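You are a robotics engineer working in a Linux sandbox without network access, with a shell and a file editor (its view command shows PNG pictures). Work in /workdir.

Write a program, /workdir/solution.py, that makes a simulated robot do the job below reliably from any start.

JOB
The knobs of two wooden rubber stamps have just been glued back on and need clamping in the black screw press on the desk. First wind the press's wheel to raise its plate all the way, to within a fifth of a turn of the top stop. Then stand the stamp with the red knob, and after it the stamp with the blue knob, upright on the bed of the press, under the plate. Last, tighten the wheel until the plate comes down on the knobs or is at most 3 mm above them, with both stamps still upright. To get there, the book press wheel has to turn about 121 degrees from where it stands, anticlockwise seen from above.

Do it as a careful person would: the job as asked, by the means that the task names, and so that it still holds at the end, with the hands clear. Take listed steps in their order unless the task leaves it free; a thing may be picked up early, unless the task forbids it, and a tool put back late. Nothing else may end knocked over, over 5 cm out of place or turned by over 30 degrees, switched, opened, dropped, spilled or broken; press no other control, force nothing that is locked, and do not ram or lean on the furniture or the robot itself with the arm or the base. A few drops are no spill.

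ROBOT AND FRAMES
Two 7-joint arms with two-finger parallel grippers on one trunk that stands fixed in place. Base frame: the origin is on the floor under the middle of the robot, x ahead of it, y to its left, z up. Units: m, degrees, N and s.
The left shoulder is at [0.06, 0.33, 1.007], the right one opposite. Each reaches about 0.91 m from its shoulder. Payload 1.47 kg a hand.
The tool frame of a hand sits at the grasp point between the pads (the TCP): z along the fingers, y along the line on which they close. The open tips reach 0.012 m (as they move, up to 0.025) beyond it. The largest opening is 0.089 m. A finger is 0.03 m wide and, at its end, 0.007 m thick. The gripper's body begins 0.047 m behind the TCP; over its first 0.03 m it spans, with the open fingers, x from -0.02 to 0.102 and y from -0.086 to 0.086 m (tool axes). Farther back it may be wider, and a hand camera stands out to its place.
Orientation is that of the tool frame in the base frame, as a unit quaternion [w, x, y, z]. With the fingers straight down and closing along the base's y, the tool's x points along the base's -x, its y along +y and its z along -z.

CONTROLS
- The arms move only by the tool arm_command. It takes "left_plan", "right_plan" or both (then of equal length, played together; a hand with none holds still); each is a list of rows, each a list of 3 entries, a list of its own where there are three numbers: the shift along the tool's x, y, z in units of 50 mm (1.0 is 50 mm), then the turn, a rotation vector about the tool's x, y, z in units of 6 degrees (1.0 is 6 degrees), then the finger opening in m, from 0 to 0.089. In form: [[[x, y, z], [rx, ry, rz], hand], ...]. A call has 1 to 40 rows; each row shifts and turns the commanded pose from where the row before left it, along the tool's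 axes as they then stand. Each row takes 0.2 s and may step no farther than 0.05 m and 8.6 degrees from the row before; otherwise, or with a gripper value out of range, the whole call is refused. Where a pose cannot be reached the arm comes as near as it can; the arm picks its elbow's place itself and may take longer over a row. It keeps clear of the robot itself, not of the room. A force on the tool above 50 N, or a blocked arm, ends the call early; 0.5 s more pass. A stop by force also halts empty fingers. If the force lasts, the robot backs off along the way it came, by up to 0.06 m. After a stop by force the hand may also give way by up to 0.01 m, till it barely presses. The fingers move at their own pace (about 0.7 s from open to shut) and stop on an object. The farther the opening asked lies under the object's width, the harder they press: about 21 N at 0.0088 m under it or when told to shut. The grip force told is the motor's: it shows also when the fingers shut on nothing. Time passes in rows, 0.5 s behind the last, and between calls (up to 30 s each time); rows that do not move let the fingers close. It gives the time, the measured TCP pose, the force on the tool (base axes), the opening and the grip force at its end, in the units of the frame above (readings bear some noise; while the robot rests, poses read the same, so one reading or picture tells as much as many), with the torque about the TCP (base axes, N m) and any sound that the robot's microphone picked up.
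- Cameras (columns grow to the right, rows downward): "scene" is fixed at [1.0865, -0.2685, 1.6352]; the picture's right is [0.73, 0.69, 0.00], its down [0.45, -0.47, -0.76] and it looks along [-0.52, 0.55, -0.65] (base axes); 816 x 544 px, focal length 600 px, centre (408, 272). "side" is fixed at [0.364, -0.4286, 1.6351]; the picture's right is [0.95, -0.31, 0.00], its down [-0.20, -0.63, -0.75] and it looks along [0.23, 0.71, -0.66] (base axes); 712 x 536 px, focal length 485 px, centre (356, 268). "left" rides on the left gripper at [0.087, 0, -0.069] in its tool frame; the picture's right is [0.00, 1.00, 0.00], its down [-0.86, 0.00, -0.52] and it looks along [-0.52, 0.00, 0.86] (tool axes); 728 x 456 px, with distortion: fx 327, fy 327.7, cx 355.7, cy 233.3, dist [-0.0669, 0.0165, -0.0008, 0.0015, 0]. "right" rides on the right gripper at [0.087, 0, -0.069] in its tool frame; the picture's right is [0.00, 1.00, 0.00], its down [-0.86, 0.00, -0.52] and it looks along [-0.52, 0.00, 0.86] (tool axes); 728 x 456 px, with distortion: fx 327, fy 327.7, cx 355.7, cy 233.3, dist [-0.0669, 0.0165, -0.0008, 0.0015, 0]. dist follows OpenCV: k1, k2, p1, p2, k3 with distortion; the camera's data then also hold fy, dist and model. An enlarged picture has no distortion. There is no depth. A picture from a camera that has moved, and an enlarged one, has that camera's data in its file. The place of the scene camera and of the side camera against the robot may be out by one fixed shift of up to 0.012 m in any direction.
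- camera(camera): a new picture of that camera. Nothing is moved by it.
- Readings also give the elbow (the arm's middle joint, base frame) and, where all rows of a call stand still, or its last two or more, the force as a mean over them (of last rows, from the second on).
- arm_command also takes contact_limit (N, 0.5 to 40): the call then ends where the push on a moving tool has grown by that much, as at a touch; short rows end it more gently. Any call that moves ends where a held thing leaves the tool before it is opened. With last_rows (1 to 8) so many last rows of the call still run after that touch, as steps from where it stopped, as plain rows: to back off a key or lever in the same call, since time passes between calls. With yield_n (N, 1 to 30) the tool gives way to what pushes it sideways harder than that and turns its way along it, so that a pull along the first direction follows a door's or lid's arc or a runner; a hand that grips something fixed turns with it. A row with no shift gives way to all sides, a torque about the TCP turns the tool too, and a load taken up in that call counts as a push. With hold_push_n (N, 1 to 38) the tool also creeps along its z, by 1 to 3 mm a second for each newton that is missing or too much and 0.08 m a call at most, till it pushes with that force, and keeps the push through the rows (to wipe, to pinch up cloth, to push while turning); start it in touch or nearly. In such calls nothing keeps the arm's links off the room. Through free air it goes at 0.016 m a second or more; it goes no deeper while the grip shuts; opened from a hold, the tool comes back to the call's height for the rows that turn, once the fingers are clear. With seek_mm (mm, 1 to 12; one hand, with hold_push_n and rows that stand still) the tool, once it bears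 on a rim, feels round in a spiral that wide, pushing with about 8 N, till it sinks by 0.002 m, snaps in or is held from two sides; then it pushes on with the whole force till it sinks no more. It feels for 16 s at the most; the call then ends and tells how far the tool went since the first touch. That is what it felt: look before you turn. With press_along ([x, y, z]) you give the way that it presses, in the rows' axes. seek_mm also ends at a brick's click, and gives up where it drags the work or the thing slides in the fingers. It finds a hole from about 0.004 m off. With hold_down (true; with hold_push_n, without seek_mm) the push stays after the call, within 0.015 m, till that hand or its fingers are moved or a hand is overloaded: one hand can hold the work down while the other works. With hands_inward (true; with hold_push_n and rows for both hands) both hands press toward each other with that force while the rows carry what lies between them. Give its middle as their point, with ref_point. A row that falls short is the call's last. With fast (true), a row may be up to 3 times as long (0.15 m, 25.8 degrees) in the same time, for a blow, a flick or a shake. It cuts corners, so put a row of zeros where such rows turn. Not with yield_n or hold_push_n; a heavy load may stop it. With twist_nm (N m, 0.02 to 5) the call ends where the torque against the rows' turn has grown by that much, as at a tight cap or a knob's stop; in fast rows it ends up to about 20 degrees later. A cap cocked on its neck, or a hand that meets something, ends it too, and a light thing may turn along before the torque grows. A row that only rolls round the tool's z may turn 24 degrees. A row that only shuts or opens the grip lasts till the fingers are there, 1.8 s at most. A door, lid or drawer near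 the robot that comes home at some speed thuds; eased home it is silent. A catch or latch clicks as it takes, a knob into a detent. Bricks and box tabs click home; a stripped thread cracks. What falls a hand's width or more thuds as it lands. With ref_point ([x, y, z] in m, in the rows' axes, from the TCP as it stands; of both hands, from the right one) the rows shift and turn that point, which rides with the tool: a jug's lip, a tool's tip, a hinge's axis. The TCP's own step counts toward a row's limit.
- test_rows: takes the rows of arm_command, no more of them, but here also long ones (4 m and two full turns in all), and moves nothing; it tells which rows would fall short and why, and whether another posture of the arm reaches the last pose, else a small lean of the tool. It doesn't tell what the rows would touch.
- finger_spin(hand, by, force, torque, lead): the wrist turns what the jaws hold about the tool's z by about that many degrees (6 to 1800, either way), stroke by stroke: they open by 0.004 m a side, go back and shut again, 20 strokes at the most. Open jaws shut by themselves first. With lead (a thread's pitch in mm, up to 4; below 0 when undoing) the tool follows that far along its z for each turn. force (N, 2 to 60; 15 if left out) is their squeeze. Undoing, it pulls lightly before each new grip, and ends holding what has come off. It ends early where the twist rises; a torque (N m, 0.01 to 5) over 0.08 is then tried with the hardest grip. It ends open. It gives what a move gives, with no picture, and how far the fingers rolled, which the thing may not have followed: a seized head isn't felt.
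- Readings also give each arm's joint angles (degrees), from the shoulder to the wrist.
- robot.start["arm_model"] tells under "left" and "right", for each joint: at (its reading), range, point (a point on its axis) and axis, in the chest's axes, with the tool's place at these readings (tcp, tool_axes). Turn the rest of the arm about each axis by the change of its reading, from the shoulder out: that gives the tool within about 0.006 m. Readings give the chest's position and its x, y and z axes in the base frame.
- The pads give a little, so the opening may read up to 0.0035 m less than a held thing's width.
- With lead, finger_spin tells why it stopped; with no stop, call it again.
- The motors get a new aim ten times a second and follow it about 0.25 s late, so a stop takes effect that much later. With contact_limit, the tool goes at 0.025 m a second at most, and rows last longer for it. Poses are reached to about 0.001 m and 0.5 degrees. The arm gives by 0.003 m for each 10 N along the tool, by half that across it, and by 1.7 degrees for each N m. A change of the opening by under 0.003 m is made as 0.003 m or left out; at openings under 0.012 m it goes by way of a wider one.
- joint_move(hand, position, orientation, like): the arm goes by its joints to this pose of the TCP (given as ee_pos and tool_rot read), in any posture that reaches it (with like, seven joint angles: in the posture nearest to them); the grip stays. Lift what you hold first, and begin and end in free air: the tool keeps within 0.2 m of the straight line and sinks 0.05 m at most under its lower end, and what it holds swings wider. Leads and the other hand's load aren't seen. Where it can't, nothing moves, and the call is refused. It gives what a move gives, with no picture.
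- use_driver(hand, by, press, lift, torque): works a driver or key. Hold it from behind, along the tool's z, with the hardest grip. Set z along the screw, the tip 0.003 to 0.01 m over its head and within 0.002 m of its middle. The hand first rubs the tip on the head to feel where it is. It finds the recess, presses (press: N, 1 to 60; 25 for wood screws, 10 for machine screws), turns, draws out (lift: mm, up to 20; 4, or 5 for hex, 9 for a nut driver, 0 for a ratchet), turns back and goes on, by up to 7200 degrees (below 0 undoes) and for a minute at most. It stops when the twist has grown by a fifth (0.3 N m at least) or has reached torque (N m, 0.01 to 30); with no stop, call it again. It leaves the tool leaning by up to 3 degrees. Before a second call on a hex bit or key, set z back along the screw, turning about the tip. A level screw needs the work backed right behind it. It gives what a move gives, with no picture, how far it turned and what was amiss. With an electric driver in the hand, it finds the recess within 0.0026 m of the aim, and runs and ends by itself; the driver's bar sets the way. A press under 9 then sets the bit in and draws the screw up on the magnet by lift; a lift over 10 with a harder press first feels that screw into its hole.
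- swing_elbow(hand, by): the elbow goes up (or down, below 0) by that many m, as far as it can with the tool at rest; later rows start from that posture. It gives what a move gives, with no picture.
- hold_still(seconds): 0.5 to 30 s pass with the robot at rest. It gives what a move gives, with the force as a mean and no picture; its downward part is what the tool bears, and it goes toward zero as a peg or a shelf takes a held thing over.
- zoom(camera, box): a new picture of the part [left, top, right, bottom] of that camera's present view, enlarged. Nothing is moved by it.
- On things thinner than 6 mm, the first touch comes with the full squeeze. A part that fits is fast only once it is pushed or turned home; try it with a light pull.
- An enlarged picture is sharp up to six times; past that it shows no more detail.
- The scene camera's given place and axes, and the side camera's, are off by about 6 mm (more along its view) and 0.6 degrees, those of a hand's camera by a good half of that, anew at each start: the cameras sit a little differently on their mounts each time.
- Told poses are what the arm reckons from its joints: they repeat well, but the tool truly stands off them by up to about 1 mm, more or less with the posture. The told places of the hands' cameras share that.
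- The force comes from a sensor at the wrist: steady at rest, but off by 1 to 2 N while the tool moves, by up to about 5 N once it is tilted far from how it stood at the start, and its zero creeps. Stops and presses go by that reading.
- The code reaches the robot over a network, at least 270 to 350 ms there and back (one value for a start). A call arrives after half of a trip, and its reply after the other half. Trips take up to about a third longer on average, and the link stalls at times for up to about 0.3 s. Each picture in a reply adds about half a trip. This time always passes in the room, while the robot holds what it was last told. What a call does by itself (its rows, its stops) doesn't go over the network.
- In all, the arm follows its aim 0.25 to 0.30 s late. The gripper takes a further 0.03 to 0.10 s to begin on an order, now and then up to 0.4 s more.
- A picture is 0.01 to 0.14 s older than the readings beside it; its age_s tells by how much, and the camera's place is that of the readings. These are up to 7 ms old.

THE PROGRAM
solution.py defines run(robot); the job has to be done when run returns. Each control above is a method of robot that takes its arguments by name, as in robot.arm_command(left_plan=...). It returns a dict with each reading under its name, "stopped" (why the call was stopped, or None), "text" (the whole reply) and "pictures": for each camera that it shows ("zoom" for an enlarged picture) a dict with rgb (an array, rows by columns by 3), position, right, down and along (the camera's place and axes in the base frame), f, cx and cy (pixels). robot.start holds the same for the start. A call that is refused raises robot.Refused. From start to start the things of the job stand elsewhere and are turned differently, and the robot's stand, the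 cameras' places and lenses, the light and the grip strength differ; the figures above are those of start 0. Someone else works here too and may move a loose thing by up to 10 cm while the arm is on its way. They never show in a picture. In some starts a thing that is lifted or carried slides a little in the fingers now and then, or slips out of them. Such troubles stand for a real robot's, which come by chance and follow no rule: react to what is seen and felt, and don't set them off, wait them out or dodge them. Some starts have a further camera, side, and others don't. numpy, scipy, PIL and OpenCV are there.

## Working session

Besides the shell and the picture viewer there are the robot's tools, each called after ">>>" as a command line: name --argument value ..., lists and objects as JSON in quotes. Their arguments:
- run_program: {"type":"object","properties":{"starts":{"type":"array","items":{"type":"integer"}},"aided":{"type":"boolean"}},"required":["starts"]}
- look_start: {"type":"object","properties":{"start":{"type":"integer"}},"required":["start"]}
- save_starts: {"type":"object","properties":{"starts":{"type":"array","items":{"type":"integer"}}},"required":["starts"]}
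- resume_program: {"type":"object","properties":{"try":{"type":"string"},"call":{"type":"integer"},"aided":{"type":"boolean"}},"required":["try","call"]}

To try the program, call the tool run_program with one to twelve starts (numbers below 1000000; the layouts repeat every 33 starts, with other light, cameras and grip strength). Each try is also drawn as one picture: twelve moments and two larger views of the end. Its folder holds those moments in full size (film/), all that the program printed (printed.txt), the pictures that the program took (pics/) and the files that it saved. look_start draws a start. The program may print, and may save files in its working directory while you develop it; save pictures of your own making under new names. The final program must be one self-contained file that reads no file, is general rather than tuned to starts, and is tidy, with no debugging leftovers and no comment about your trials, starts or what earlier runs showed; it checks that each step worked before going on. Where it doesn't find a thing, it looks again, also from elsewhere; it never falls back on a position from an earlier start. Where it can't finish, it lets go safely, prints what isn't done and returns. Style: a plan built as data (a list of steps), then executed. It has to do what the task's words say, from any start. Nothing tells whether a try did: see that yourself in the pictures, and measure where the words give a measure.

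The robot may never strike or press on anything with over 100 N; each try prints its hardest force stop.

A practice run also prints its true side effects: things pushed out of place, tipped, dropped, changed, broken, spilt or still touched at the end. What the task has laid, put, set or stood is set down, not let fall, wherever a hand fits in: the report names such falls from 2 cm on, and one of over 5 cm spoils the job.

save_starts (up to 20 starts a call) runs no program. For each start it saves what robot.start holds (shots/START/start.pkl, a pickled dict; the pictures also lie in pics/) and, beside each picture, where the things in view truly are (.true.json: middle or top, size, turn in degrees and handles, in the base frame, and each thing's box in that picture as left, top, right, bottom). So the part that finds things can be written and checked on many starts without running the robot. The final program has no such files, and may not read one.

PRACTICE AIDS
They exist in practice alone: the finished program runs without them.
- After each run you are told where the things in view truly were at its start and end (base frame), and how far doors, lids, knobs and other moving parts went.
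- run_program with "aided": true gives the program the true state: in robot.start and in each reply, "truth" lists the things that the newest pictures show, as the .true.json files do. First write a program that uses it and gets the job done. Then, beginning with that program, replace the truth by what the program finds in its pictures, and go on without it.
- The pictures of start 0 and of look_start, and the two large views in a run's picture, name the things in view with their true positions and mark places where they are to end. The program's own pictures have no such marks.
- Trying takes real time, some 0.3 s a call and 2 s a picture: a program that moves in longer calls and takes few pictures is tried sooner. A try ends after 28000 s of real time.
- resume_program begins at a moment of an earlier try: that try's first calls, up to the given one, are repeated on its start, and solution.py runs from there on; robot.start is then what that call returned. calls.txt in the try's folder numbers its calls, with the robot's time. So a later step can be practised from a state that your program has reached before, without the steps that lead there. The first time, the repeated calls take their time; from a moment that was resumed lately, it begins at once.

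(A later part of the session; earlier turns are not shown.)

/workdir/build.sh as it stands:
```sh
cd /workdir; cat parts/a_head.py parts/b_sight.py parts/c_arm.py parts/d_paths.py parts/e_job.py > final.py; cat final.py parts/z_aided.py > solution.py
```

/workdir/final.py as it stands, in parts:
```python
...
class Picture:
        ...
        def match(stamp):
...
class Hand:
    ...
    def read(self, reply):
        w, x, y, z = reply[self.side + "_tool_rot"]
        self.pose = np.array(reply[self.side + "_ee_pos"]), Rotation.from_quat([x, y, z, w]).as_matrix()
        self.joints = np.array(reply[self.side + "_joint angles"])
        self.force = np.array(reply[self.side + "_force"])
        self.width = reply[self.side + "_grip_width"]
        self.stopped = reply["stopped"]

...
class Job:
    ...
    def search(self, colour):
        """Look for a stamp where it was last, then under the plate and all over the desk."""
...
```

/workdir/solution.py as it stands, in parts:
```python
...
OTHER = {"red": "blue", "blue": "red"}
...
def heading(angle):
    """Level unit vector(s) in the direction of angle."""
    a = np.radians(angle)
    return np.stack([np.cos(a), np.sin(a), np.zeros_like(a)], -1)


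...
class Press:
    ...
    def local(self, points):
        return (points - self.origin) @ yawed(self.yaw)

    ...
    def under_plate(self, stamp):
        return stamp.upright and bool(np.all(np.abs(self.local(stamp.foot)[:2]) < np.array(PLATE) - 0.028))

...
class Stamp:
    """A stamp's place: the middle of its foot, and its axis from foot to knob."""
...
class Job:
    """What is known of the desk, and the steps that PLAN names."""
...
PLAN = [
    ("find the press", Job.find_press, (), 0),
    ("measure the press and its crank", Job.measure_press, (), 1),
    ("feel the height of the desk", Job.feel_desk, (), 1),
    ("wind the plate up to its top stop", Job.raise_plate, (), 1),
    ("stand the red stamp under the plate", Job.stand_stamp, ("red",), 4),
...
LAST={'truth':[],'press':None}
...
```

```bash
cd /workdir && grep -h -E "^  STAMP" runs/022*/log.txt | grep -v "None" | python3 -c "
import sys,re,numpy as np
E=[]
for l in sys.stdin:
    m=re.search(r'err \[(.*?)\]',l)
    if m:
        e=np.array([float(x) for x in m.group(1).split()]); E.append(e)
        if np.linalg.norm(e)>12: print(l.strip())
    else: print('NOTRUTH',l.strip())
E=np.array(E); print(len(E),np.abs(E).mean(0))
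"; grep -h -E "CRANK" runs/022*/log.txt | python3 -c "
import sys,re,numpy as np
E=[];C=[]
for l in sys.stdin:
    m=re.search(r'clear (\S+) err (\S+)',l)
    if m: C.append(float(m.group(1))); E.append(float(m.group(2)))
print(len(E),np.percentile(np.abs(E),[50,90,100]),np.percentile(C,[0,1,10,50]))
"; grep -h "DESK" runs/022*/log.txt;  grep -h "PRESS" runs/022*/log.txt | head -80
```

```text
STAMP red (array([-0.178, -0.276,  0.   ]), array([0., 0., 1.])) ('true', [0.604, 0.002, 0.8], 0, 'err [  8.2 -19.2  -9. ]')
STAMP blue (array([-0.159, -0.191,  0.   ]), array([0., 0., 1.])) ('true', [0.623, 0.089, 0.8], 0, 'err [  7.3 -20.4  -9. ]')
STAMP red (array([-0.178, -0.257,  0.   ]), array([0., 0., 1.])) ('true', [0.604, 0.002, 0.8], 0, 'err [ 8.3  0.  -9. ]')
STAMP blue (array([-0.158, -0.169,  0.   ]), array([0., 0., 1.])) ('true', [0.623, 0.089, 0.8], 0, 'err [ 8.4  1.5 -9. ]')
STAMP red (array([-0.193, -0.28 ,  0.   ]), array([0., 0., 1.])) ('true', [0.599, 0.036, 0.8], 0, 'err [-11.7  -2.5   4.3]')
STAMP blue (array([-0.26, -0.2 ,  0.  ]), array([0., 0., 1.])) ('true', [0.534, 0.119, 0.8], 0, 'err [-13.1  -5.1   4.3]')
STAMP red (array([-0.208, -0.391,  0.   ]), array([0., 0., 1.])) ('true', [0.593, -0.278, 0.8], 0, 'err [-10.1   6.8  -4.3]')
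STAMP blue (array([-0.165, -0.293,  0.   ]), array([0., 0., 1.])) ('true', [0.637, -0.181, 0.8], 0, 'err [-10.6   6.9  -4.3]')
STAMP red (array([-0.199, -0.394,  0.   ]), array([0., 0., 1.])) ('true', [0.593, -0.278, 0.8], 0, 'err [ -6.1 -11.9   1.6]')
STAMP blue (array([-0.155, -0.296,  0.   ]), array([0., 0., 1.])) ('true', [0.637, -0.181, 0.8], 0, 'err [ -6.1 -11.    1.6]')
STAMP blue (array([-0.169, -0.151,  0.   ]), array([0., 0., 1.])) ('true', [0.623, 0.145, 0.8], 0, 'err [-3.9 11.7 -2.7]')
STAMP red (array([-0.236, -0.453,  0.   ]), array([0., 0., 1.])) ('true', [0.56, -0.256, 0.8], 0, 'err [-2.9 14.  -4. ]')
STAMP blue (array([-0.186, -0.334,  0.   ]), array([0., 0., 1.])) ('true', [0.608, -0.137, 0.8], 0, 'err [-0.9 14.5 -4. ]')
STAMP red (array([-0.223, -0.404,  0.   ]), array([0., 0., 1.])) ('true', [0.568, -0.184, 0.8], 0, 'err [  1.5 -11.2  -5.9]')
STAMP blue (array([-0.176, -0.264,  0.   ]), array([0., 0., 1.])) ('true', [0.616, -0.043, 0.8], 0, 'err [  0.2 -12.   -5.9]')
STAMP blue (array([-0.196, -0.373,  0.   ]), array([0., 0., 1.])) ('true', [0.606, -0.019, 0.8], 0, 'err [-10.9   2.5  -4.7]')
STAMP red (array([-0.145, -0.406,  0.   ]), array([0., 0., 1.])) ('true', [0.633, -0.196, 0.8], 0, 'err [18.2  2.   0.7]')
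STAMP blue (array([-0.222, -0.294,  0.   ]), array([0., 0., 1.])) ('true', [0.554, -0.084, 0.8], 0, 'err [20.   1.5  0.7]')
STAMP red (array([-0.153, -0.417,  0.   ]), array([0., 0., 1.])) ('true', [0.633, -0.196, 0.8], 0, 'err [ 9.4 -9.5  0.7]')
STAMP blue (array([-0.231, -0.302,  0.   ]), array([0., 0., 1.])) ('true', [0.554, -0.084, 0.8], 0, 'err [11.2 -6.1  0.7]')
STAMP red (array([-0.249, -0.407,  0.   ]), array([0., 0., 1.])) ('true', [0.533, -0.107, 0.8], 0, 'err [ 9.8  7.9 -3.5]')
STAMP blue (array([-0.155, -0.388,  0.   ]), array([0., 0., 1.])) ('true', [0.626, -0.086, 0.8], 0, 'err [10.6  6.9 -3.5]')
318 [3.7408805  2.99402516 1.64056604]
  DESK [0.7927 0.2606 0.7598] [-0.0007  0.      0.0008] dip 67.8
  DESK [0.7891 0.3087 0.7597] [-0.0024  0.      0.0022] dip 73.7
  DESK [0.7867 0.1036 0.7601] [-0.001  0.     0.001] dip 73.6
  DESK [0.7881 0.3065 0.76  ] [-0.002  -0.      0.0018] dip 73.5
  DESK [0.793  0.3077 0.7597] [-0.0012  0.      0.0013] dip 73.8
  DESK [0.7906 0.3121 0.7603] [ 0.0038  0.     -0.0034] dip 67.6
  DESK [0.7858 0.2117 0.7588] [ 0.0029 -0.     -0.0031] dip 73.4
  DESK [0.7893 0.2109 0.76  ] [ 0.0016 -0.     -0.0016] dip 73.6
  DESK [0.792  0.3615 0.7601] [ 0.002   0.     -0.0017] dip 70.4
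  DESK [0.7875 0.2103 0.7596] [-0.0001  0.      0.0001] dip 73.7
  DESK [0.7921 0.3112 0.76  ] [-0.0039 -0.      0.0041] dip 73.6
  DESK [0.7902 0.3599 0.7603] [ 0.0015  0.     -0.0014] dip 73.5
  PRESS [0.7909 0.259  0.7539] -0.5 match 0.460 ('err', array([ 0.9, -1. , -6.1]), -0.5)
  PRESS [0.7911 0.2594 0.7536] -0.4 match 0.483 ('err', array([ 1.1, -0.6, -6.4]), -0.4)
  PRESS [0.7906 0.2572 0.7556] 51.9 match 0.294 ('err', array([ 0.6, -2.8, -4.4]), 51.9)
  PRESS [0.7892 0.2598 0.751 ] 0.2 match 0.145 ('err', array([-0.8, -0.2, -9. ]), 0.2)
  PRESS [0.7932 0.2607 0.76  ] -0.3 match 0.281 ('err', array([3.2, 0.7, 0. ]), -0.3)
  PRESS [0.7927 0.2606 0.7608] 0.3 match 0.120 ('err', array([2.7, 0.6, 0.8]), 0.3)
  PRESS [0.7781 0.3101 0.763 ] 0.2 match 0.422 ('err', array([-11.9,   0.1,   3. ]), 0.2)
  PRESS [0.7793 0.3096 0.7639] 0.1 match 0.418 ('err', array([-10.7,  -0.4,   3.9]), 0.1)
  PRESS [0.7781 0.3106 0.7638] 38.1 match 0.269 ('err', array([-11.9,   0.6,   3.8]), 38.1)
  PRESS [0.7839 0.3104 0.7643] -0.8 match 0.114 ('err', array([-6.1,  0.4,  4.3]), -0.8)
  PRESS [0.7875 0.3091 0.7636] -0.1 match 0.251 ('err', array([-2.5, -0.9,  3.6]), -0.1)
  PRESS [0.7891 0.3087 0.763 ] 0.0 match 0.121 ('err', array([-0.9, -1.3,  3. ]), 0.0)
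  PRESS [0.7928 0.118  0.754 ] -0.7 match 0.442 ('err', array([ 2.8,  8. , -6. ]), -0.7)
  PRESS [0.7932 0.1181 0.7537] -0.7 match 0.460 ('err', array([ 3.2,  8.1, -6.3]), -0.7)
  PRESS [0.7897 0.1181 0.7543] -0.9 match 0.437 ('err', array([-0.3,  8.1, -5.7]), -0.9)
  PRESS [0.7949 0.1176 0.7557] -0.6 match 0.121 ('err', array([ 4.9,  7.6, -4.3]), -0.6)
  PRESS [0.7856 0.1035 0.7622] -0.2 match 0.258 ('err', array([-4.4, -6.5,  2.2]), -0.2)
  PRESS [0.7867 0.1036 0.7616] -0.2 match 0.104 ('err', array([-3.3, -6.4,  1.6]), -0.2)
  PRESS [0.7841 0.3107 0.762 ] 0.0 match 0.493 ('err', array([-5.9,  0.7,  2. ]), 0.0)
  PRESS [0.7845 0.3115 0.7618] -0.0 match 0.501 ('err', array([-5.5,  1.5,  1.8]), -0.0)
  PRESS [0.7842 0.3109 0.762 ] 43.4 match 0.315 ('err', array([-5.8,  0.9,  2. ]), 43.4)
  PRESS [0.7877 0.3158 0.7629] -0.2 match 0.137 ('err', array([-2.3,  5.8,  2.9]), -0.2)
  PRESS [0.788  0.3065 0.7627] -0.3 match 0.305 ('err', array([-2. , -3.5,  2.7]), -0.3)
  PRESS [0.7881 0.3065 0.7626] -0.3 match 0.135 ('err', array([-1.9, -3.5,  2.6]), -0.3)
  PRESS [0.7879 0.3121 0.754 ] 0.2 match 0.467 ('err', array([-2.1,  2.1, -6. ]), 0.2)
  PRESS [0.7882 0.3117 0.754 ] 0.3 match 0.474 ('err', array([-1.8,  1.7, -6. ]), 0.3)
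  PRESS [0.788  0.3126 0.7555] 38.5 match 0.300 ('err', array([-2. ,  2.6, -4.5]), 38.5)
  PRESS [0.789  0.3103 0.7555] 0.1 match 0.128 ('err', array([-1. ,  0.3, -4.5]), 0.1)
  PRESS [0.7927 0.3078 0.7613] -0.6 match 0.290 ('err', array([ 2.7, -2.2,  1.3]), -0.6)
  PRESS [0.793  0.3077 0.7615] -0.4 match 0.125 ('err', array([ 3. , -2.3,  1.5]), -0.4)
  PRESS [0.7856 0.3093 0.7589] -0.2 match 0.488 ('err', array([-4.4, -0.7, -1.1]), -0.2)
  PRESS [0.7858 0.3096 0.7587] -0.2 match 0.508 ('err', array([-4.2, -0.4, -1.3]), -0.2)
  PRESS [0.7813 0.3113 0.7598] -0.1 match 0.475 ('err', array([-8.7,  1.3, -0.2]), -0.1)
  PRESS [0.7887 0.3071 0.7573] -0.2 match 0.139 ('err', array([-1.3, -2.9, -2.7]), -0.2)
  PRESS [0.7903 0.3121 0.7555] 0.1 match 0.312 ('err', array([ 0.3,  2.1, -4.5]), 0.1)
  PRESS [0.7906 0.3121 0.7552] -0.6 match 0.137 ('err', array([ 0.6,  2.1, -4.8]), -0.6)
  PRESS [0.7915 0.2126 0.7566] 0.1 match 0.497 ('err', array([ 1.5,  2.6, -3.4]), 0.1)
  PRESS [0.7928 0.2143 0.7545] -0.0 match 0.498 ('err', array([ 2.8,  4.3, -5.5]), -0.0)
  PRESS [0.791  0.2126 0.7563] 0.8 match 0.487 ('err', array([ 1. ,  2.6, -3.7]), 0.8)
  PRESS [0.7926 0.2117 0.756 ] 0.1 match 0.166 ('err', array([ 2.6,  1.7, -4. ]), 0.1)
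  PRESS [0.7857 0.2118 0.7544] -0.4 match 0.302 ('err', array([-4.3,  1.8, -5.6]), -0.4)
  PRESS [0.7858 0.2117 0.7546] -0.5 match 0.131 ('err', array([-4.2,  1.7, -5.4]), -0.5)
  PRESS [0.7917 0.2085 0.7541] -0.7 match 0.430 ('err', array([ 1.7, -1.5, -5.9]), -0.7)
  PRESS [0.7905 0.2085 0.7551] 0.3 match 0.444 ('err', array([ 0.5, -1.5, -4.9]), 0.3)
  PRESS [0.7886 0.2087 0.7564] 0.5 match 0.430 ('err', array([-1.4, -1.3, -3.6]), 0.5)
  PRESS [0.7926 0.2087 0.7541] -0.0 match 0.135 ('err', array([ 2.6, -1.3, -5.9]), -0.0)
  PRESS [0.7885 0.2114 0.7576] -0.4 match 0.251 ('err', array([-1.5,  1.4, -2.4]), -0.4)
  PRESS [0.7893 0.2109 0.7577] -0.3 match 0.117 ('err', array([-0.7,  0.9, -2.3]), -0.3)
  PRESS [0.7841 0.3561 0.7586] 0.7 match 0.439 ('err', array([-5.9, -3.9, -1.4]), 0.7)
  PRESS [0.7853 0.3568 0.7574] 0.3 match 0.444 ('err', array([-4.7, -3.2, -2.6]), 0.3)
  PRESS [0.7846 0.3552 0.7572] 37.9 match 0.272 ('err', array([-5.4, -4.8, -2.8]), 37.9)
  PRESS [0.7903 0.3565 0.7553] 0.1 match 0.107 ('err', array([ 0.3, -3.5, -4.7]), 0.1)
  PRESS [0.7918 0.3617 0.7576] -0.9 match 0.293 ('err', array([ 1.8,  1.7, -2.4]), -0.9)
  PRESS [0.792  0.3615 0.7575] -0.5 match 0.122 ('err', array([ 2. ,  1.5, -2.5]), -0.5)
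  PRESS [0.8041 0.2101 0.7572] 0.9 match 0.442 ('err', array([14.1,  0.1, -2.8]), 0.9)
  PRESS [0.8032 0.2106 0.7571] 0.6 match 0.446 ('err', array([13.2,  0.6, -2.9]), 0.6)
  PRESS [0.804  0.2097 0.7592] 42.3 match 0.278 ('err', array([14. , -0.3, -0.8]), 42.3)
  PRESS [0.7962 0.2117 0.7607] -0.1 match 0.150 ('err', array([6.2, 1.7, 0.7]), -0.1)
  PRESS [0.7874 0.2104 0.7596] -0.1 match 0.268 ('err', array([-2.6,  0.4, -0.4]), -0.1)
  PRESS [0.7875 0.2103 0.7598] -0.1 match 0.117 ('err', array([-2.5,  0.3, -0.2]), -0.1)
  PRESS [0.7904 0.3107 0.7572] 0.6 match 0.398 ('err', array([ 0.4,  0.7, -2.8]), 0.6)
  PRESS [0.7904 0.3117 0.7566] 0.4 match 0.427 ('err', array([ 0.4,  1.7, -3.4]), 0.4)
  PRESS [0.7923 0.316  0.7568] -0.1 match 0.405 ('err', array([ 2.3,  6. , -3.2]), -0.1)
  PRESS [0.7867 0.311  0.7565] 0.7 match 0.107 ('err', array([-3.3,  1. , -3.5]), 0.7)
  PRESS [0.7917 0.3116 0.7651] -0.1 match 0.252 ('err', array([1.7, 1.6, 5.1]), -0.1)
  PRESS [0.7921 0.3112 0.7657] 0.1 match 0.112 ('err', array([2.1, 1.2, 5.7]), 0.1)
  PRESS [0.7804 0.3614 0.7613] -1.4 match 0.392 ('err', array([-9.6,  1.4,  1.3]), -1.4)
  PRESS [0.7805 0.362  0.7624] -1.0 match 0.396 ('err', array([-9.5,  2. ,  2.4]), -1.0)
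  PRESS [0.7805 0.3625 0.7624] -1.3 match 0.385 ('err', array([-9.5,  2.5,  2.4]), -1.3)
  PRESS [0.7895 0.3615 0.7632] -0.4 match 0.108 ('err', array([-0.5,  1.5,  3.2]), -0.4)
  PRESS [0.789  0.3601 0.7587] -0.9 match 0.257 ('err', array([-1. ,  0.1, -1.3]), -0.9)
  PRESS [0.7902 0.3599 0.7583] -0.3 match 0.121 ('err', array([ 0.2, -0.1, -1.7]), -0.3)Traceback (most recent call last):
  File "<string>", line 7, in <module>
    print(len(E),np.percentile(np.abs(E),[50,90,100]),np.percentile(C,[0,1,10,50]))
                 ~~~~~~~~~~~~~^^^^^^^^^^^^^^^^^^^^^^^
    return _quantile_unchecked(
        a, q, axis, out, overwrite_input, method, keepdims, weights)
    return _ureduce(a,
                    func=_quantile_ureduce_func,
    ...<5 lines>...
                    overwrite_input=overwrite_input,
                    method=method)
    r = func(a, **kwargs)
    result = _quantile(arr,
                       quantiles=q,
    ...<2 lines>...
                       out=out,
                       weights=wgt)
    slices_having_nans = np.isnan(arr[-1, ...])
                                  ~~~^^^^^^^^^
IndexError: index -1 is out of bounds for axis 0 with size 0
```

```bash
cd /workdir && python3 - <<'E'
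import glob,re,numpy as np
for d in sorted(glob.glob('runs/0[12]*')):
    try: L=open(d+'/log.txt').read().splitlines()
    except: continue
    seq={'red':[],'blue':[]}
    for l in L:
        m=re.match(r"  STAMP (\w+) .*'true', \[(.*?)\]",l)
        if m:
            p=tuple(float(x) for x in m.group(2).split(','))
            s=seq[m.group(1)]
            if not s or s[-1]=='H' or np.linalg.norm(np.subtract(p,s[-1]))>0.008: s.append(p)
        if 'HELD' in l:
            for s in seq.values():
                if not s or s[-1]!='H': s.append('H')
    for c,s in seq.items():
        for a,b in zip(s,s[1:]):
            if a!='H' and b!='H': print(d,c,a,b)
E
grep -h CRANK runs/022*/log.txt | sed 's/.*clear//' | tr -d "'(,)" | awk '{e=$3<0?-$3:$3; if(e>m)m=e; if(c==""||$1<c)c=$1} END{print "max err",m,"min clear",c}'
```

```text
runs/013_start18 red (0.576, -0.039, 0.8) (0.569, -0.046, 0.8)
runs/013_start18 red (0.569, -0.046, 0.8) (0.562, -0.054, 0.8)
runs/013_start18 red (0.562, -0.054, 0.8) (0.554, -0.057, 0.8)
runs/013_start18 red (0.554, -0.057, 0.8) (0.547, -0.061, 0.8)
runs/013_start18 red (0.609, 0.369, 0.8) (0.605, 0.362, 0.8)
runs/013_start18 red (0.605, 0.362, 0.8) (0.602, 0.353, 0.8)
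runs/013_start18 red (0.602, 0.353, 0.8) (0.6, 0.345, 0.8)
runs/013_start18 red (0.6, 0.345, 0.8) (0.598, 0.337, 0.8)
runs/013_start18 red (0.598, 0.337, 0.8) (0.592, 0.329, 0.8)
runs/013_start18 red (0.592, 0.329, 0.8) (0.589, 0.321, 0.8)
runs/013_start18 red (0.589, 0.321, 0.8) (0.584, 0.311, 0.8)
runs/013_start18 red (0.584, 0.311, 0.8) (0.581, 0.302, 0.8)
runs/013_start18 red (0.581, 0.302, 0.8) (0.577, 0.295, 0.8)
runs/013_start18 red (0.577, 0.295, 0.8) (0.57, 0.287, 0.8)
runs/013_start18 red (0.57, 0.287, 0.8) (0.563, 0.28, 0.8)
runs/013_start18 red (0.563, 0.28, 0.8) (0.558, 0.269, 0.8)
runs/013_start18 red (0.558, 0.269, 0.8) (0.554, 0.262, 0.8)
runs/013_start18 red (0.554, 0.262, 0.8) (0.547, 0.253, 0.8)
runs/013_start18 red (0.547, 0.253, 0.8) (0.541, 0.244, 0.8)
runs/013_start18 red (0.541, 0.244, 0.8) (0.532, 0.237, 0.8)
runs/013_start18 red (0.532, 0.237, 0.8) (0.525, 0.232, 0.8)
runs/013_start18 red (0.525, 0.232, 0.8) (0.518, 0.228, 0.8)
runs/013_start18 red (0.518, 0.228, 0.8) (0.488, 0.221, 0.794)
runs/021_start20 blue (0.144, 0.745, 0.775) (0.196, 0.706, 0.775)
runs/022_start15 red (0.579, 0.162, 0.801) (0.539, 0.17, 0.775)
max err 4.8 min clear 0.82
```

```bash
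cd /workdir && cat parts/x_topple.py; cat > parts/x_moved.py <<'E'

# ---- DEV harness: the belief about a stamp is put off by up to 10 cm before each first carry; first overview is thrown away
_ss=Job.stand_stamp
_rng=np.random.default_rng()
def ss(self,c):
    if not self.press.under_plate(self.stamps[c]) and c not in LAST.setdefault('moved',set()):
        LAST['moved'].add(c)
        for _ in range(100):
            s=Stamp(self.stamps[c].foot+_rng.uniform(0.05,0.1)*heading(_rng.uniform(0,360)))
            x,y,_z=self.press.local(s.foot); o=self.stamps[OTHER[c]]
            if -0.27<x<-0.12 and (x<-0.17 or y<-0.23) and y>-0.5 and np.linalg.norm(s.foot-o.foot)>0.07: break
        print('MOVED',c,self.press.local(self.stamps[c].foot),self.press.local(s.foot)); self.stamps[c]=s
    _ss(self,c)
for i in (4,5): PLAN[i]=(PLAN[i][0],ss,*PLAN[i][2:])
_ov=Job.overviews
def ov(self):
    g=_ov(self); next(g)
    if _rng.random()<0.5: next(g); print('SECOND')
    yield from g
Job.overviews=ov
E
sh build.sh; cat parts/x_moved.py >> solution.py
```

```text
class Done(Exception): pass
_ch=Job.choices; MODE={'topple':False}
def topple_ways(job,colour,hand,a,count):
    way,dis=ways_over_desk(job.press,job.rng,job.stamps[colour],job.stamps[OTHER[colour]],hand.arm.shoulder,'stage' if MODE['stage'] else 'aside',count)
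    dis=np.where(np.isfinite(dis),0.,np.inf)
    if not MODE['stage']: dis=np.where(np.hypot(*(way['spot']-job.press.local(job.stamps[OTHER[colour]].foot)).T[:2])>.09,np.abs(way['spot'][:,1]-job.press.local(job.stamps[colour].foot)[1])*10,np.inf)
    way['end']=lying(heading(job.press.yaw+a+job.rng.uniform(-20,20,count))); way['spot'][:,2]=0.025; way['height'][:]=0.06
    way['spot'][:,0]=np.clip(-.2+.025*np.cos(np.radians(a)),-.225,-.181)
    way['grasp']=tool_axes(0.0,job.rng.uniform(10,50,count))
    return way,dis
def ch(self,colour,hand,aside):
    if MODE['topple']: return [partial(topple_ways,self,colour,hand,MODE['a']+d) for d in (0,30,-30,60,-60,120,180)]
    if self.stamps[colour].upright and not aside: raise Done
    return _ch(self,colour,hand,aside)
Job.choices=ch
_sd=Job.set_down
def sd(self,hand):
    r=_sd(self,hand); MODE['topple']=False; return r
Job.set_down=sd
def trial(job,colour,k):
    rng=np.random.default_rng(int(job.press.origin.sum()*1e6)+k)
    MODE.update(topple=True,a=rng.uniform(0,360),stage=rng.random()<.4); print('TRIAL',colour,MODE); job.search(colour)
    try: job.stand_stamp(colour)
    except Done:
        job.unseen.add(colour); job.search(colour); t=thing(NAMES[colour]); print('RESULT',t and (t['centre'],t['tilt']))
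PLAN[3:]=[('trial',trial,(c,k),3+k) for k,c in enumerate(['red','blue','red','blue'])]
```

>>> run_program --starts '[28,29,31,32,23,30]' --aided true

```text
start 28: the program ran to its end; ended at 386 s after 216 calls; force stops 0; side effects: none; picture: runs/023_start28/film.png
truly, at the start (base frame, m): book press wheel middle [0.786, 0.365, 1.046], turned to 140.5 degrees (shut 0.0, open 1425.0); sold stamp middle [0.539, -0.041, 0.8], turned 127.0 degrees; paid stamp middle [0.638, 0.068, 0.8], turned -67.0 degrees
truly, at the end (base frame, m): book press wheel middle [0.796, 0.358, 1.046], turned to 293.4 degrees (shut 0.0, open 1425.0); sold stamp middle [0.717, 0.424, 0.825], turned -179.0 degrees; book press bed top [0.79, 0.36, 0.786], turned -90.0 degrees; paid stamp middle [0.714, 0.319, 0.825], turned -53.0 degrees
truly, parts that move: book press wheel turns from 0 (shut) to 1425 (open) degrees: 140.5 at the start, 0 to 293.5 on the way, 293.4 at the end; book press platen slides from 0 (shut) to 99 (open) mm: 9.8 at the start, 0 to 20.4 on the way, 20.4 at the end; typewriter z key slides from 0 (shut) to 5 (open) mm: -0 at the start, -0 to -0 on the way, -0 at the end; typewriter a key slides from 0 (shut) to 5 (open) mm: -0 at the start, -0 to -0 on the way, -0 at the end; typewriter q key slides from 0 (shut) to 5 (open) mm: -0 at the start, -0 to -0 on the way, -0 at the end; typewriter x key slides from 0 (shut) to 5 (open) mm: -0 at the start, -0 to -0 on the way, -0 at the end; typewriter s key slides from 0 (shut) to 5 (open) mm: -0 at the start, -0 to -0 on the way, -0 at the end; typewriter w key slides from 0 (shut) to 5 (open) mm: -0 at the start, -0 to -0 on the way, -0 at the end
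MOVED red [-0.2576 -0.4017  0.0075] [-0.2561 -0.3018  0.0075]
MOVED blue [-0.1569 -0.2954  0.0075] [-0.1957 -0.2437  0.0075]
Done: both stamps stand under the plate, which is down on their knobs.

start 29: the program ran to its end; ended at 479 s after 280 calls; force stops 0; side effects: none; picture: runs/023_start29/film.png
truly, at the start (base frame, m): book press wheel middle [0.786, 0.265, 1.046], turned to 140.5 degrees (shut 0.0, open 1425.0); sold stamp middle [0.576, -0.236, 0.8], turned 109.0 degrees; paid stamp middle [0.577, -0.125, 0.8], turned 61.0 degrees
truly, at the end (base frame, m): book press wheel middle [0.796, 0.257, 1.046], turned to 293.5 degrees (shut 0.0, open 1425.0); sold stamp middle [0.711, 0.329, 0.825], turned 144.0 degrees; book press bed top [0.79, 0.26, 0.786], turned -90.0 degrees; paid stamp middle [0.721, 0.21, 0.825], turned 65.0 degrees
truly, parts that move: book press wheel turns from 0 (shut) to 1425 (open) degrees: 140.5 at the start, 0 to 293.5 on the way, 293.5 at the end; book press platen slides from 0 (shut) to 99 (open) mm: 9.8 at the start, 0 to 20.4 on the way, 20.4 at the end; typewriter q key slides from 0 (shut) to 5 (open) mm: -0 at the start, -0 to -0 on the way, -0 at the end; typewriter a key slides from 0 (shut) to 5 (open) mm: -0 at the start, -0 to -0 on the way, -0 at the end; typewriter w key slides from 0 (shut) to 5 (open) mm: -0 at the start, -0 to -0 on the way, -0 at the end; typewriter z key slides from 0 (shut) to 5 (open) mm: -0 at the start, -0 to -0 on the way, -0 at the end; typewriter s key slides from 0 (shut) to 5 (open) mm: -0 at the start, -0 to -0 on the way, -0 at the end; typewriter e key slides from 0 (shut) to 5 (open) mm: -0 at the start, -0 to -0 on the way, -0 at the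 end
SECOND
MOVED red [-0.2137 -0.5037 -0.0072] [-0.122  -0.4785 -0.0072]
MOVED blue [-0.2108 -0.3846  0.    ] [-0.1615 -0.3079  0.    ]
Done: both stamps stand under the plate, which is down on their knobs.

start 31: the program ran to its end; ended at 454 s after 258 calls; force stops 0; side effects: none; picture: runs/023_start31/film.png
truly, at the start (base frame, m): book press wheel middle [0.786, 0.365, 1.046], turned to 140.5 degrees (shut 0.0, open 1425.0); sold stamp middle [0.548, 0.013, 0.8], turned 61.0 degrees; paid stamp middle [0.617, 0.098, 0.8], turned 120.0 degrees
truly, at the end (base frame, m): book press wheel middle [0.796, 0.358, 1.046], turned to 293.3 degrees (shut 0.0, open 1425.0); sold stamp middle [0.712, 0.423, 0.825], turned 99.0 degrees; book press bed top [0.79, 0.36, 0.786], turned -90.0 degrees; paid stamp middle [0.718, 0.319, 0.825], turned 147.0 degrees
truly, parts that move: book press wheel turns from 0 (shut) to 1425 (open) degrees: 140.5 at the start, -0 to 293.8 on the way, 293.3 at the end; book press platen slides from 0 (shut) to 99 (open) mm: 9.8 at the start, 0 to 20.4 on the way, 20.4 at the end; top low filing cabinet drawer slides from 0 (shut) to 465 (open) mm: 0 at the start, 0 to 0 on the way, 0 at the end; typewriter q key slides from 0 (shut) to 5 (open) mm: -0 at the start, -0 to -0 on the way, -0 at the end; typewriter a key slides from 0 (shut) to 5 (open) mm: -0 at the start, -0 to -0 on the way, -0 at the end; typewriter w key slides from 0 (shut) to 5 (open) mm: -0 at the start, -0 to -0 on the way, -0 at the end; typewriter z key slides from 0 (shut) to 5 (open) mm: -0 at the start, -0 to -0 on the way, -0 at the end; typewriter s key slides from 0 (shut) to 5 (open) mm: -0 at the start, -0 to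 -0 on the way, -0 at the end
SECOND
MOVED red [-0.2416 -0.3486 -0.0008] [-0.176  -0.4041 -0.0008]
MOVED blue [-0.1721 -0.2598  0.    ] [-0.2148 -0.2321  0.    ]
Done: both stamps stand under the plate, which is down on their knobs.

start 32: the program ran to its end; ended at 474 s after 272 calls; force stops 0; side effects: none; picture: runs/023_start32/film.png
truly, at the start (base frame, m): book press wheel middle [0.786, 0.315, 1.046], turned to 140.5 degrees (shut 0.0, open 1425.0); sold stamp middle [0.578, -0.182, 0.8], turned 137.0 degrees; paid stamp middle [0.528, -0.027, 0.8], turned -105.0 degrees
truly, at the end (base frame, m): book press wheel middle [0.796, 0.307, 1.046], turned to 293.4 degrees (shut 0.0, open 1425.0); sold stamp middle [0.72, 0.367, 0.825], turned 178.0 degrees; book press bed top [0.79, 0.31, 0.786], turned -90.0 degrees; paid stamp middle [0.721, 0.282, 0.825], turned -63.0 degrees
truly, parts that move: book press wheel turns from 0 (shut) to 1425 (open) degrees: 140.5 at the start, -0 to 293.8 on the way, 293.4 at the end; book press platen slides from 0 (shut) to 99 (open) mm: 9.8 at the start, 0 to 20.4 on the way, 20.4 at the end; top low filing cabinet drawer slides from 0 (shut) to 465 (open) mm: 0 at the start, 0 to 0 on the way, 0 at the end; typewriter q key slides from 0 (shut) to 5 (open) mm: -0 at the start, -0 to -0 on the way, -0 at the end; typewriter a key slides from 0 (shut) to 5 (open) mm: -0 at the start, -0 to -0 on the way, -0 at the end; typewriter z key slides from 0 (shut) to 5 (open) mm: -0 at the start, -0 to -0 on the way, -0 at the end; typewriter w key slides from 0 (shut) to 5 (open) mm: -0 at the start, -0 to -0 on the way, -0 at the end; typewriter s key slides from 0 (shut) to 5 (open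) mm: -0 at the start, -0 to -0 on the way, -0 at the end
SECOND
MOVED red [-0.2077 -0.4882 -0.0004] [-0.166  -0.441  -0.0004]
MOVED blue [-0.2588 -0.3339  0.    ] [-0.198  -0.3273  0.    ]
Done: both stamps stand under the plate, which is down on their knobs.

start 23: the program ran to its end; ended at 521 s after 291 calls; force stops 0; side effects: none; picture: runs/023_start23/film.png
truly, at the start (base frame, m): book press wheel middle [0.368, 0.814, 1.046], turned to 140.5 degrees (shut 0.0, open 1425.0); sold stamp middle [0.581, 0.341, 0.8], turned -150.0 degrees; paid stamp middle [0.472, 0.401, 0.8], turned -18.0 degrees
truly, at the end (base frame, m): book press wheel middle [0.381, 0.816, 1.046], turned to 293.4 degrees (shut 0.0, open 1425.0); sold stamp middle [0.26, 0.826, 0.825], turned -14.0 degrees; book press bed top [0.375, 0.813, 0.786], turned -45.0 degrees; paid stamp middle [0.318, 0.749, 0.825], turned 74.0 degrees
truly, parts that move: book press wheel turns from 0 (shut) to 1425 (open) degrees: 140.5 at the start, 0 to 293.8 on the way, 293.4 at the end; book press platen slides from 0 (shut) to 99 (open) mm: 9.8 at the start, 0 to 20.4 on the way, 20.4 at the end; top low filing cabinet drawer slides from 0 (shut) to 465 (open) mm: 0 at the start, 0 to 0 on the way, 0 at the end; typewriter q key slides from 0 (shut) to 5 (open) mm: -0 at the start, -0 to -0 on the way, -0 at the end; typewriter a key slides from 0 (shut) to 5 (open) mm: -0 at the start, -0 to -0 on the way, -0 at the end; typewriter w key slides from 0 (shut) to 5 (open) mm: -0 at the start, -0 to -0 on the way, -0 at the end; typewriter z key slides from 0 (shut) to 5 (open) mm: -0 at the start, -0 to -0 on the way, -0 at the end; typewriter s key slides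 from 0 (shut) to 5 (open) mm: -0 at the start, -0 to -0 on the way, -0 at the end
MOVED red [-0.1876 -0.4804 -0.002 ] [-0.1441 -0.4555 -0.002 ]
MOVED blue [-0.2236 -0.3656  0.    ] [-0.2564 -0.4459  0.    ]
Done: both stamps stand under the plate, which is down on their knobs.

start 30: the program ran to its end; ended at 311 s after 177 calls; force stops 0; side effects: stamp sold tipped; picture: runs/023_start30/film.png
truly, at the start (base frame, m): book press wheel middle [0.814, -0.298, 1.046], turned to 140.5 degrees (shut 0.0, open 1425.0); sold stamp middle [0.403, -0.494, 0.8], turned 107.0 degrees; paid stamp middle [0.556, -0.273, 0.8], turned -60.0 degrees
truly, at the end (base frame, m): book press wheel middle [0.809, -0.309, 1.046], turned to 0.0 degrees (shut 0.0, open 1425.0); sold stamp middle [0.586, -0.347, 0.793], turned 121.0 degrees; book press bed top [0.813, -0.304, 0.786], turned -135.0 degrees; paid stamp middle [0.556, -0.273, 0.8], turned -60.0 degrees; book press platen middle [0.813, -0.304, 0.893], slid to 0.0 (shut 0.0, open 0.099); expired library card middle [0.72, -0.663, 0.793], turned 45.0 degrees; typewriter q key middle [0.38, -0.689, 0.818], slid to -0.0 (shut 0.0, open 0.005); typewriter a key middle [0.356, -0.677, 0.81], slid to -0.0 (shut 0.0, open 0.005); typewriter z key middle [0.331, -0.665, 0.802], slid to -0.0 (shut 0.0, open 0.005); typewriter w key middle [0.364, -0.705, 0.818], slid to -0.0 (shut 0.0, open 0.005); typewriter s key middle [0.339, -0.693, 0.81], slid to -0.0 (shut 0.0, open 0.005); top low filing cabinet drawer middle [0.658, -0.319, 0.488], slid to 0.0 (shut 0.0, open 0.465); expired fuel card middle [0.744, -0.688, 0.793], turned 45.0 degrees; typewriter x key middle [0.314, -0.681, 0.802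], slid to -0.0 (shut 0.0, open 0.005); typewriter e key middle [0.347, -0.722, 0.818], slid to -0.0 (shut 0.0, open 0.005)
truly, parts that move: book press wheel turns from 0 (shut) to 1425 (open) degrees: 140.5 at the start, 0 to 140.5 on the way, 0 at the end; book press platen slides from 0 (shut) to 99 (open) mm: 9.8 at the start, 0 to 9.8 on the way, 0 at the end; top low filing cabinet drawer slides from 0 (shut) to 465 (open) mm: 0 at the start, 0 to 0 on the way, 0 at the end; typewriter q key slides from 0 (shut) to 5 (open) mm: -0 at the start, -0 to -0 on the way, -0 at the end; typewriter a key slides from 0 (shut) to 5 (open) mm: -0 at the start, -0 to -0 on the way, -0 at the end; typewriter z key slides from 0 (shut) to 5 (open) mm: -0 at the start, -0 to -0 on the way, -0 at the end; typewriter w key slides from 0 (shut) to 5 (open) mm: -0 at the start, -0 to -0 on the way, -0 at the end; typewriter s key slides from 0 (shut) to 5 (open) mm: -0 at the start, -0 to -0 on the way, -0 at the end
SECOND
MOVED red [-0.1529 -0.4325  0.0022] [-0.1878 -0.3412  0.0022]
Could not stand the red stamp under the plate: the red stamp doesn't get there.
Not done: stand the red stamp under the plate; stand the blue stamp under the plate; see that both stand there; bring the plate down on the knobs; see that both still stand there; take the hands away.
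```

```bash
cd /workdir && awk '/MOVED/{f=1} f' runs/023_start30/log.txt | grep -v joint | grep -v ROUTE | cut -c1-230 | head -150
```

```text
MOVED red [-0.1529 -0.4325  0.0022] [-0.1878 -0.3412  0.0022]
  WAY ways_into_press [0.01] 1.7s None
  WAY ways_into_press [0.036] 0.5s ({'grasp': [0.95, 0.0, -0.312], 'azimuth': -106.219, 'end': [0.0, 0.0, 1.0], 'spot': [-0.079, 0.075, 0.026], 'height': 0.036, 'hold': 0.011, 'via': [-0.145, -0.206, 0.0]}, array([-116.,  -32.,  1
#89 153 arm_c r [ 0.4527 -0.3656  0.9056] F [-2.  -1.3  2.2] w 0.0888 [-110  -36  128  117  -30   84  134]   
#90 picture right
  STAMP red (array([-0.155, -0.427,  0.   ]), array([0., 0., 1.])) ('true', [0.403, -0.494, 0.8], 0, 'err [-1.7 -1.8 -0.1]')
  STAMP blue None ('true', [0.556, -0.273, 0.8], 0, '')
  WAY ways_into_press [0.01] 1.5s None
  WAY ways_into_press [0.036] 0.5s ({'grasp': [0.962, 0.0, -0.273], 'azimuth': -77.66, 'end': [0.0, 0.0, 1.0], 'spot': [-0.077, 0.056, 0.026], 'height': 0.036, 'hold': 0.011, 'via': [-0.126, -0.269, 0.0]}, array([-86.,  10., 106.,
#94 picture right
  STAMP red (array([-0.155, -0.425,  0.   ]), array([0., 0., 1.])) ('true', [0.403, -0.494, 0.8], 0, 'err [-0.2 -0.9 -0.1]')
  STAMP blue None ('true', [0.556, -0.273, 0.8], 0, '')
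  WAY ways_into_press [0.01] 1.7s None
  WAY ways_into_press [0.036] 0.6s ({'grasp': [0.962, 0.0, -0.272], 'azimuth': -77.835, 'end': [0.0, 0.0, 1.0], 'spot': [-0.081, 0.041, 0.026], 'height': 0.036, 'hold': 0.011, 'via': [-0.115, -0.035, 0.0]}, array([-14.,  -3.,  34.
#99 picture right
  STAMP red (array([-0.155, -0.425,  0.   ]), array([0., 0., 1.])) ('true', [0.403, -0.494, 0.8], 0, 'err [-0.4 -0.6 -0.1]')
  STAMP blue None ('true', [0.556, -0.273, 0.8], 0, '')
#100 174 arm_c r [ 0.3996 -0.4844  0.8595] F [-2.2 -1.5  2.3] w 0.0559 [-20   8  31 154 -87  79 160]   
#101 picture right
  STAMP red (array([-0.155, -0.424,  0.   ]), array([0., 0., 1.])) ('true', [0.403, -0.494, 0.8], 0, 'err [ 0.5 -0.4 -0.1]')
  STAMP blue None ('true', [0.556, -0.273, 0.8], 0, '')
#102 177 arm_c r [ 0.401  -0.4838  0.8141] F [-2.3 -1.6  2.4] w 0.0559 [-18  20  29 151 -91  83 168]   
#103 178 arm_c r [ 0.4008 -0.484   0.814 ] F [-2.7 -1.6  2. ] w 0.0276 [-18  20  28 151 -91  83 168]   
#104 picture right
  HELD 0.0952 (0, array([-10.7,  -0.1,  13.6]))
#105 180 arm_c r [ 0.4012 -0.4841  0.8503] F [-2.1 -1.7  1.5] w 0.0276 [-19  10  30 153 -88  80 162]   
#106 184 arm_c r [ 0.6184 -0.3056  0.85  ] F [-2.  -1.7  1.6] w 0.0 [  0  39  30 111 -93  91 145]  stopped in row 15 (right hand): the held thing left the tool; the commanded pose is now the measured one 
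#107 186 arm_c r [ 0.5894 -0.2473  0.8497] F [-1.6 -2.   1.5] w 0.0 [  6  40  32 110 -88  96 147]   
#108 188 arm_c r [ 0.5764 -0.2215  0.9381] F [-2.  -2.   1.8] w 0.0 [  6  30  38 110 -82 100 139]   
#109 190 arm_c r [ 0.5764 -0.2214  0.9381] F [-2.1 -1.7  1.8] w 0.0559 [  6  30  38 110 -82 100 139]   
  WAY   0.0s ({'tcp': [0.604, -0.165, 0.88]}, array([  11.,   35.,   30.,  126., -118.,   94.,  152.]))
#112 194 arm_c r [ 0.6033 -0.1656  0.8804] F [-1.9 -2.2  0.9] w 0.0888 [  10   35   31  126 -119   95  152]   
#113 picture right
  STAMP red None ('true', [0.586, -0.347, 0.793], 56, '')
  STAMP blue None ('true', [0.556, -0.273, 0.8], 0, '')
  WAY   0.0s ({'tcp': [0.46, -0.176, 0.958]}, array([ 59.,  -9., -14., 140., -66.,  67., 125.]))
#117 picture right
  STAMP red (array([-0.15 , -0.226,  0.028]), array([0.95, 0.26, 0.19])) ('true', [0.586, -0.347, 0.793], 56, 'err [-1.7 -0.1  2.7]')
  STAMP blue (array([-0.202, -0.16 ,  0.   ]), array([0., 0., 1.])) ('true', [0.556, -0.273, 0.8], 0, 'err [ 0.6 -1.8 -0.1]')
  WAY   0.0s ({'tcp': [0.539, -0.292, 0.884]}, array([ 43.,   5., -24., 136., -70.,  46., 125.]))
#119 picture right
  STAMP red (array([-0.147, -0.228,  0.04 ]), array([0.92, 0.38, 0.  ])) ('true', [0.586, -0.347, 0.793], 56, 'err [-1.2  1.   6.6]')
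  STAMP blue (array([-0.204, -0.159,  0.   ]), array([0., 0., 1.])) ('true', [0.556, -0.273, 0.8], 0, 'err [-0.1  0.5 -0.1]')
  WAY ways_over_desk right 0.9s None
  WAY ways_over_desk right 0.9s None
  WAY ways_over_desk turn 0.4s ({'grasp': [0.965, 0.0, 0.262], 'azimuth': -28.048, 'end': [0.157, 0.988, 0.0], 'spot': [-0.193, -0.335, 0.0], 'slant': [0.938, 0.754], 'height': 0.037, 'hold': 0.017, 'via': [-0.187, -0.265, 0.0]}, 
#124 picture right
  STAMP red (array([-0.138, -0.225,  0.014]), array([0.79, 0.45, 0.42])) ('true', [0.586, -0.347, 0.793], 56, 'err [ 1.5 -0.4 -2.2]')
  STAMP blue (array([-0.204, -0.159,  0.   ]), array([0., 0., 1.])) ('true', [0.556, -0.273, 0.8], 0, 'err [-0.1  0.6 -0.1]')
  WAY ways_over_desk right 1.2s None
  WAY ways_over_desk right 1.2s None
  WAY ways_over_desk turn 0.4s ({'grasp': [1.0, 0.0, 0.015], 'azimuth': -81.01, 'end': [0.658, 0.753, 0.0], 'spot': [-0.184, -0.348, 0.0], 'slant': [0.894, 0.005], 'height': 0.037, 'hold': 0.017, 'via': [-0.182, -0.251, 0.0]}, arr
#128 picture right
  STAMP red (array([-0.13 , -0.193,  0.   ]), array([0., 0., 1.])) ('true', [0.586, -0.347, 0.793], 56, 'err [-2.3 -1.5  6.9]')
  STAMP blue (array([-0.205, -0.159,  0.   ]), array([0., 0., 1.])) ('true', [0.556, -0.273, 0.8], 0, 'err [-0.7  1.3 -0.1]')
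  WAY ways_into_press [0.01] 1.4s None
  WAY ways_into_press [0.036] 1.4s None
  WAY ways_over_desk stage 0.7s ({'grasp': [0.276, 0.0, -0.961], 'azimuth': -48.711, 'end': [0.0, 0.0, 1.0], 'spot': [-0.187, 0.061, 0.0], 'slant': [0.69, 0.67], 'height': 0.037, 'hold': 0.008, 'via': [-0.183, -0.091, 0.0]}, array
#132 picture right
  STAMP red (array([-0.132, -0.232,  0.04 ]), array([ 0.77,  0.64, -0.  ])) ('true', [0.586, -0.347, 0.793], 56, 'err [ 0.3 -2.6  6.7]')
  STAMP blue (array([-0.205, -0.16 ,  0.   ]), array([0., 0., 1.])) ('true', [0.556, -0.273, 0.8], 0, 'err [-1.3  0.5 -0.1]')
  WAY ways_over_desk right 1.0s None
  WAY ways_over_desk right 1.0s None
  WAY ways_over_desk turn 0.4s ({'grasp': [0.896, 0.0, 0.444], 'azimuth': 35.791, 'end': [0.497, 0.868, 0.0], 'spot': [-0.205, -0.341, 0.0], 'slant': [0.312, 0.921], 'height': 0.037, 'hold': 0.017, 'via': [-0.215, -0.251, 0.0]}, a
#136 picture right
  STAMP red (array([-0.134, -0.194,  0.   ]), array([0., 0., 1.])) ('true', [0.586, -0.347, 0.793], 56, 'err [-5.   0.5  6.9]')
  STAMP blue (array([-0.204, -0.158,  0.   ]), array([0., 0., 1.])) ('true', [0.556, -0.273, 0.8], 0, 'err [ 0.4  1.5 -0.1]')
  WAY ways_into_press [0.01] 1.3s None
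  WAY ways_into_press [0.036] 1.4s None
  WAY ways_over_desk stage 0.6s ({'grasp': [0.574, 0.0, -0.819], 'azimuth': -66.529, 'end': [0.0, 0.0, 1.0], 'spot': [-0.188, 0.026, 0.0], 'slant': [0.227, 0.141], 'height': 0.037, 'hold': 0.008, 'via': [-0.187, -0.011, 0.0]}, arr
#142 picture right
  STAMP red (array([-0.14 , -0.23 ,  0.045]), array([ 0.86,  0.49, -0.09])) ('true', [0.586, -0.347, 0.793], 56, 'err [-0.3 -0.5  8.5]')
  STAMP blue (array([-0.204, -0.16 ,  0.   ]), array([0., 0., 1.])) ('true', [0.556, -0.273, 0.8], 0, 'err [-0.7  0.6 -0.1]')
  WAY ways_over_desk right 0.9s None
  WAY ways_over_desk right 0.9s None
  WAY ways_over_desk turn 0.3s ({'grasp': [0.982, 0.0, 0.188], 'azimuth': 61.231, 'end': [0.411, 0.912, 0.0], 'spot': [-0.205, -0.343, 0.0], 'slant': [0.297, 0.212], 'height': 0.01, 'hold': 0.017, 'via': [-0.234, -0.216, 0.0]}, ar
#146 picture right
  STAMP red (array([-0.138, -0.226,  0.019]), array([0.81, 0.47, 0.35])) ('true', [0.586, -0.347, 0.793], 56, 'err [ 1.7  0.2 -0.7]')
  STAMP blue (array([-0.204, -0.16 ,  0.   ]), array([0., 0., 1.])) ('true', [0.556, -0.273, 0.8], 0, 'err [-0.9  0.3 -0.1]')
  WAY ways_over_desk right 1.1s None
  WAY ways_over_desk right 1.1s None
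  WAY ways_over_desk turn 0.4s ({'grasp': [0.99, 0.0, 0.141], 'azimuth': 83.264, 'end': [0.683, 0.73, 0.0], 'spot': [-0.204, -0.332, 0.0], 'slant': [0.646, 0.607], 'height': 0.037, 'hold': 0.017, 'via': [-0.188, -0.222, 0.0]}, arr
#149 picture right
  STAMP red (array([-0.135, -0.194,  0.   ]), array([0., 0., 1.])) ('true', [0.586, -0.347, 0.793], 56, 'err [-6.2  1.6  6.9]')
  STAMP blue (array([-0.204, -0.158,  0.   ]), array([0., 0., 1.])) ('true', [0.556, -0.273, 0.8], 0, 'err [ 0.6  1.6 -0.1]')
  WAY ways_into_press [0.01] 1.3s None
  WAY ways_into_press [0.036] 1.3s None
  WAY ways_over_desk stage 0.5s ({'grasp': [0.51, 0.0, -0.86], 'azimuth': -49.126, 'end': [0.0, 0.0, 1.0], 'spot': [-0.212, 0.033, 0.0], 'slant': [0.098, 0.155], 'height': 0.037, 'hold': 0.008, 'via': [-0.155, -0.044, 0.0]}, array
#155 picture right
  STAMP red (array([-0.138, -0.23 ,  0.041]), array([ 0.85,  0.53, -0.02])) ('true', [0.586, -0.347, 0.793], 56, 'err [-0.2 -0.9  7.1]')
  STAMP blue (array([-0.205, -0.16 ,  0.   ]), array([0., 0., 1.])) ('true', [0.556, -0.273, 0.8], 0, 'err [-1.1  0.7 -0.1]')
  WAY ways_over_desk right 0.9s None
  WAY ways_over_desk right 1.0s None
  WAY ways_over_desk turn 0.4s ({'grasp': [0.971, 0.0, 0.237], 'azimuth': 74.8, 'end': [0.361, 0.933, 0.0], 'spot': [-0.195, -0.369, 0.0], 'slant': [0.189, 0.87], 'height': 0.037, 'hold': 0.017, 'via': [-0.191, -0.311, 0.0]}, arra
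#160 picture right
  STAMP red (array([-0.137, -0.224,  0.014]), array([0.77, 0.48, 0.42])) ('true', [0.586, -0.347, 0.793], 56, 'err [ 2.1  0.  -2.2]')
  STAMP blue (array([-0.204, -0.159,  0.   ]), array([0., 0., 1.])) ('true', [0.556, -0.273, 0.8], 0, 'err [ 0.   0.6 -0.1]')
  WAY ways_over_desk right 1.2s None
  WAY ways_over_desk right 1.2s None
  WAY ways_over_desk turn 0.4s ({'grasp': [0.992, 0.0, 0.126], 'azimuth': 90.99, 'end': [0.14, 0.99, 0.0], 'spot': [-0.182, -0.349, 0.0], 'slant': [0.628, 0.082], 'height': 0.037, 'hold': 0.017, 'via': [-0.18, -0.305, 0.0]}, array
#163 picture right
  STAMP red (array([-0.131, -0.195,  0.   ]), array([0., 0., 1.])) ('true', [0.586, -0.347, 0.793], 56, 'err [-3.5 -2.2  6.9]')
  STAMP blue (array([-0.205, -0.159,  0.   ]), array([0., 0., 1.])) ('true', [0.556, -0.273, 0.8], 0, 'err [-0.4  1.3 -0.1]')
  WAY ways_into_press [0.01] 1.4s None
  WAY ways_into_press [0.036] 1.3s None
  WAY ways_over_desk stage 0.6s ({'grasp': [0.662, 0.0, -0.75], 'azimuth': -65.658, 'end': [0.0, 0.0, 1.0], 'spot': [-0.212, 0.041, 0.0], 'slant': [0.618, 0.697], 'height': 0.037, 'hold': 0.008, 'via': [-0.206, -0.002, 0.0]}, arra
#171 picture right
  STAMP red (array([-0.142, -0.23 ,  0.04 ]), array([ 0.88,  0.48, -0.01])) ('true', [0.586, -0.347, 0.793], 56, 'err [-1.3 -0.4  6.8]')
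  STAMP blue (array([-0.204, -0.16 ,  0.   ]), array([0., 0., 1.])) ('true', [0.556, -0.273, 0.8], 0, 'err [-1.   0.2 -0.1]')
  WAY ways_over_desk right 1.0s None
  WAY ways_over_desk right 1.0s None
  WAY ways_over_desk turn 0.4s ({'grasp': [0.92, 0.0, 0.392], 'azimuth': -2.962, 'end': [0.694, 0.72, 0.0], 'spot': [-0.202, -0.347, 0.0], 'slant': [0.68, 0.76], 'height': 0.01, 'hold': 0.017, 'via': [-0.188, -0.235, 0.0]}, array(
#177 picture right
  STAMP red (array([-0.136, -0.193,  0.   ]), array([0., 0., 1.])) ('true', [0.586, -0.347, 0.793], 56, 'err [-5.5  2.9  6.9]')
  STAMP blue (array([-0.204, -0.159,  0.   ]), array([0., 0., 1.])) ('true', [0.556, -0.273, 0.8], 0, 'err [ 0.2  0.8 -0.1]')
Could not stand the red stamp under the plate: the red stamp doesn't get there.
Not done: stand the red stamp under the plate; stand the blue stamp under the plate; see that both stand there; bring the plate down on the knobs; see that both still stand there; take the hands away.
```

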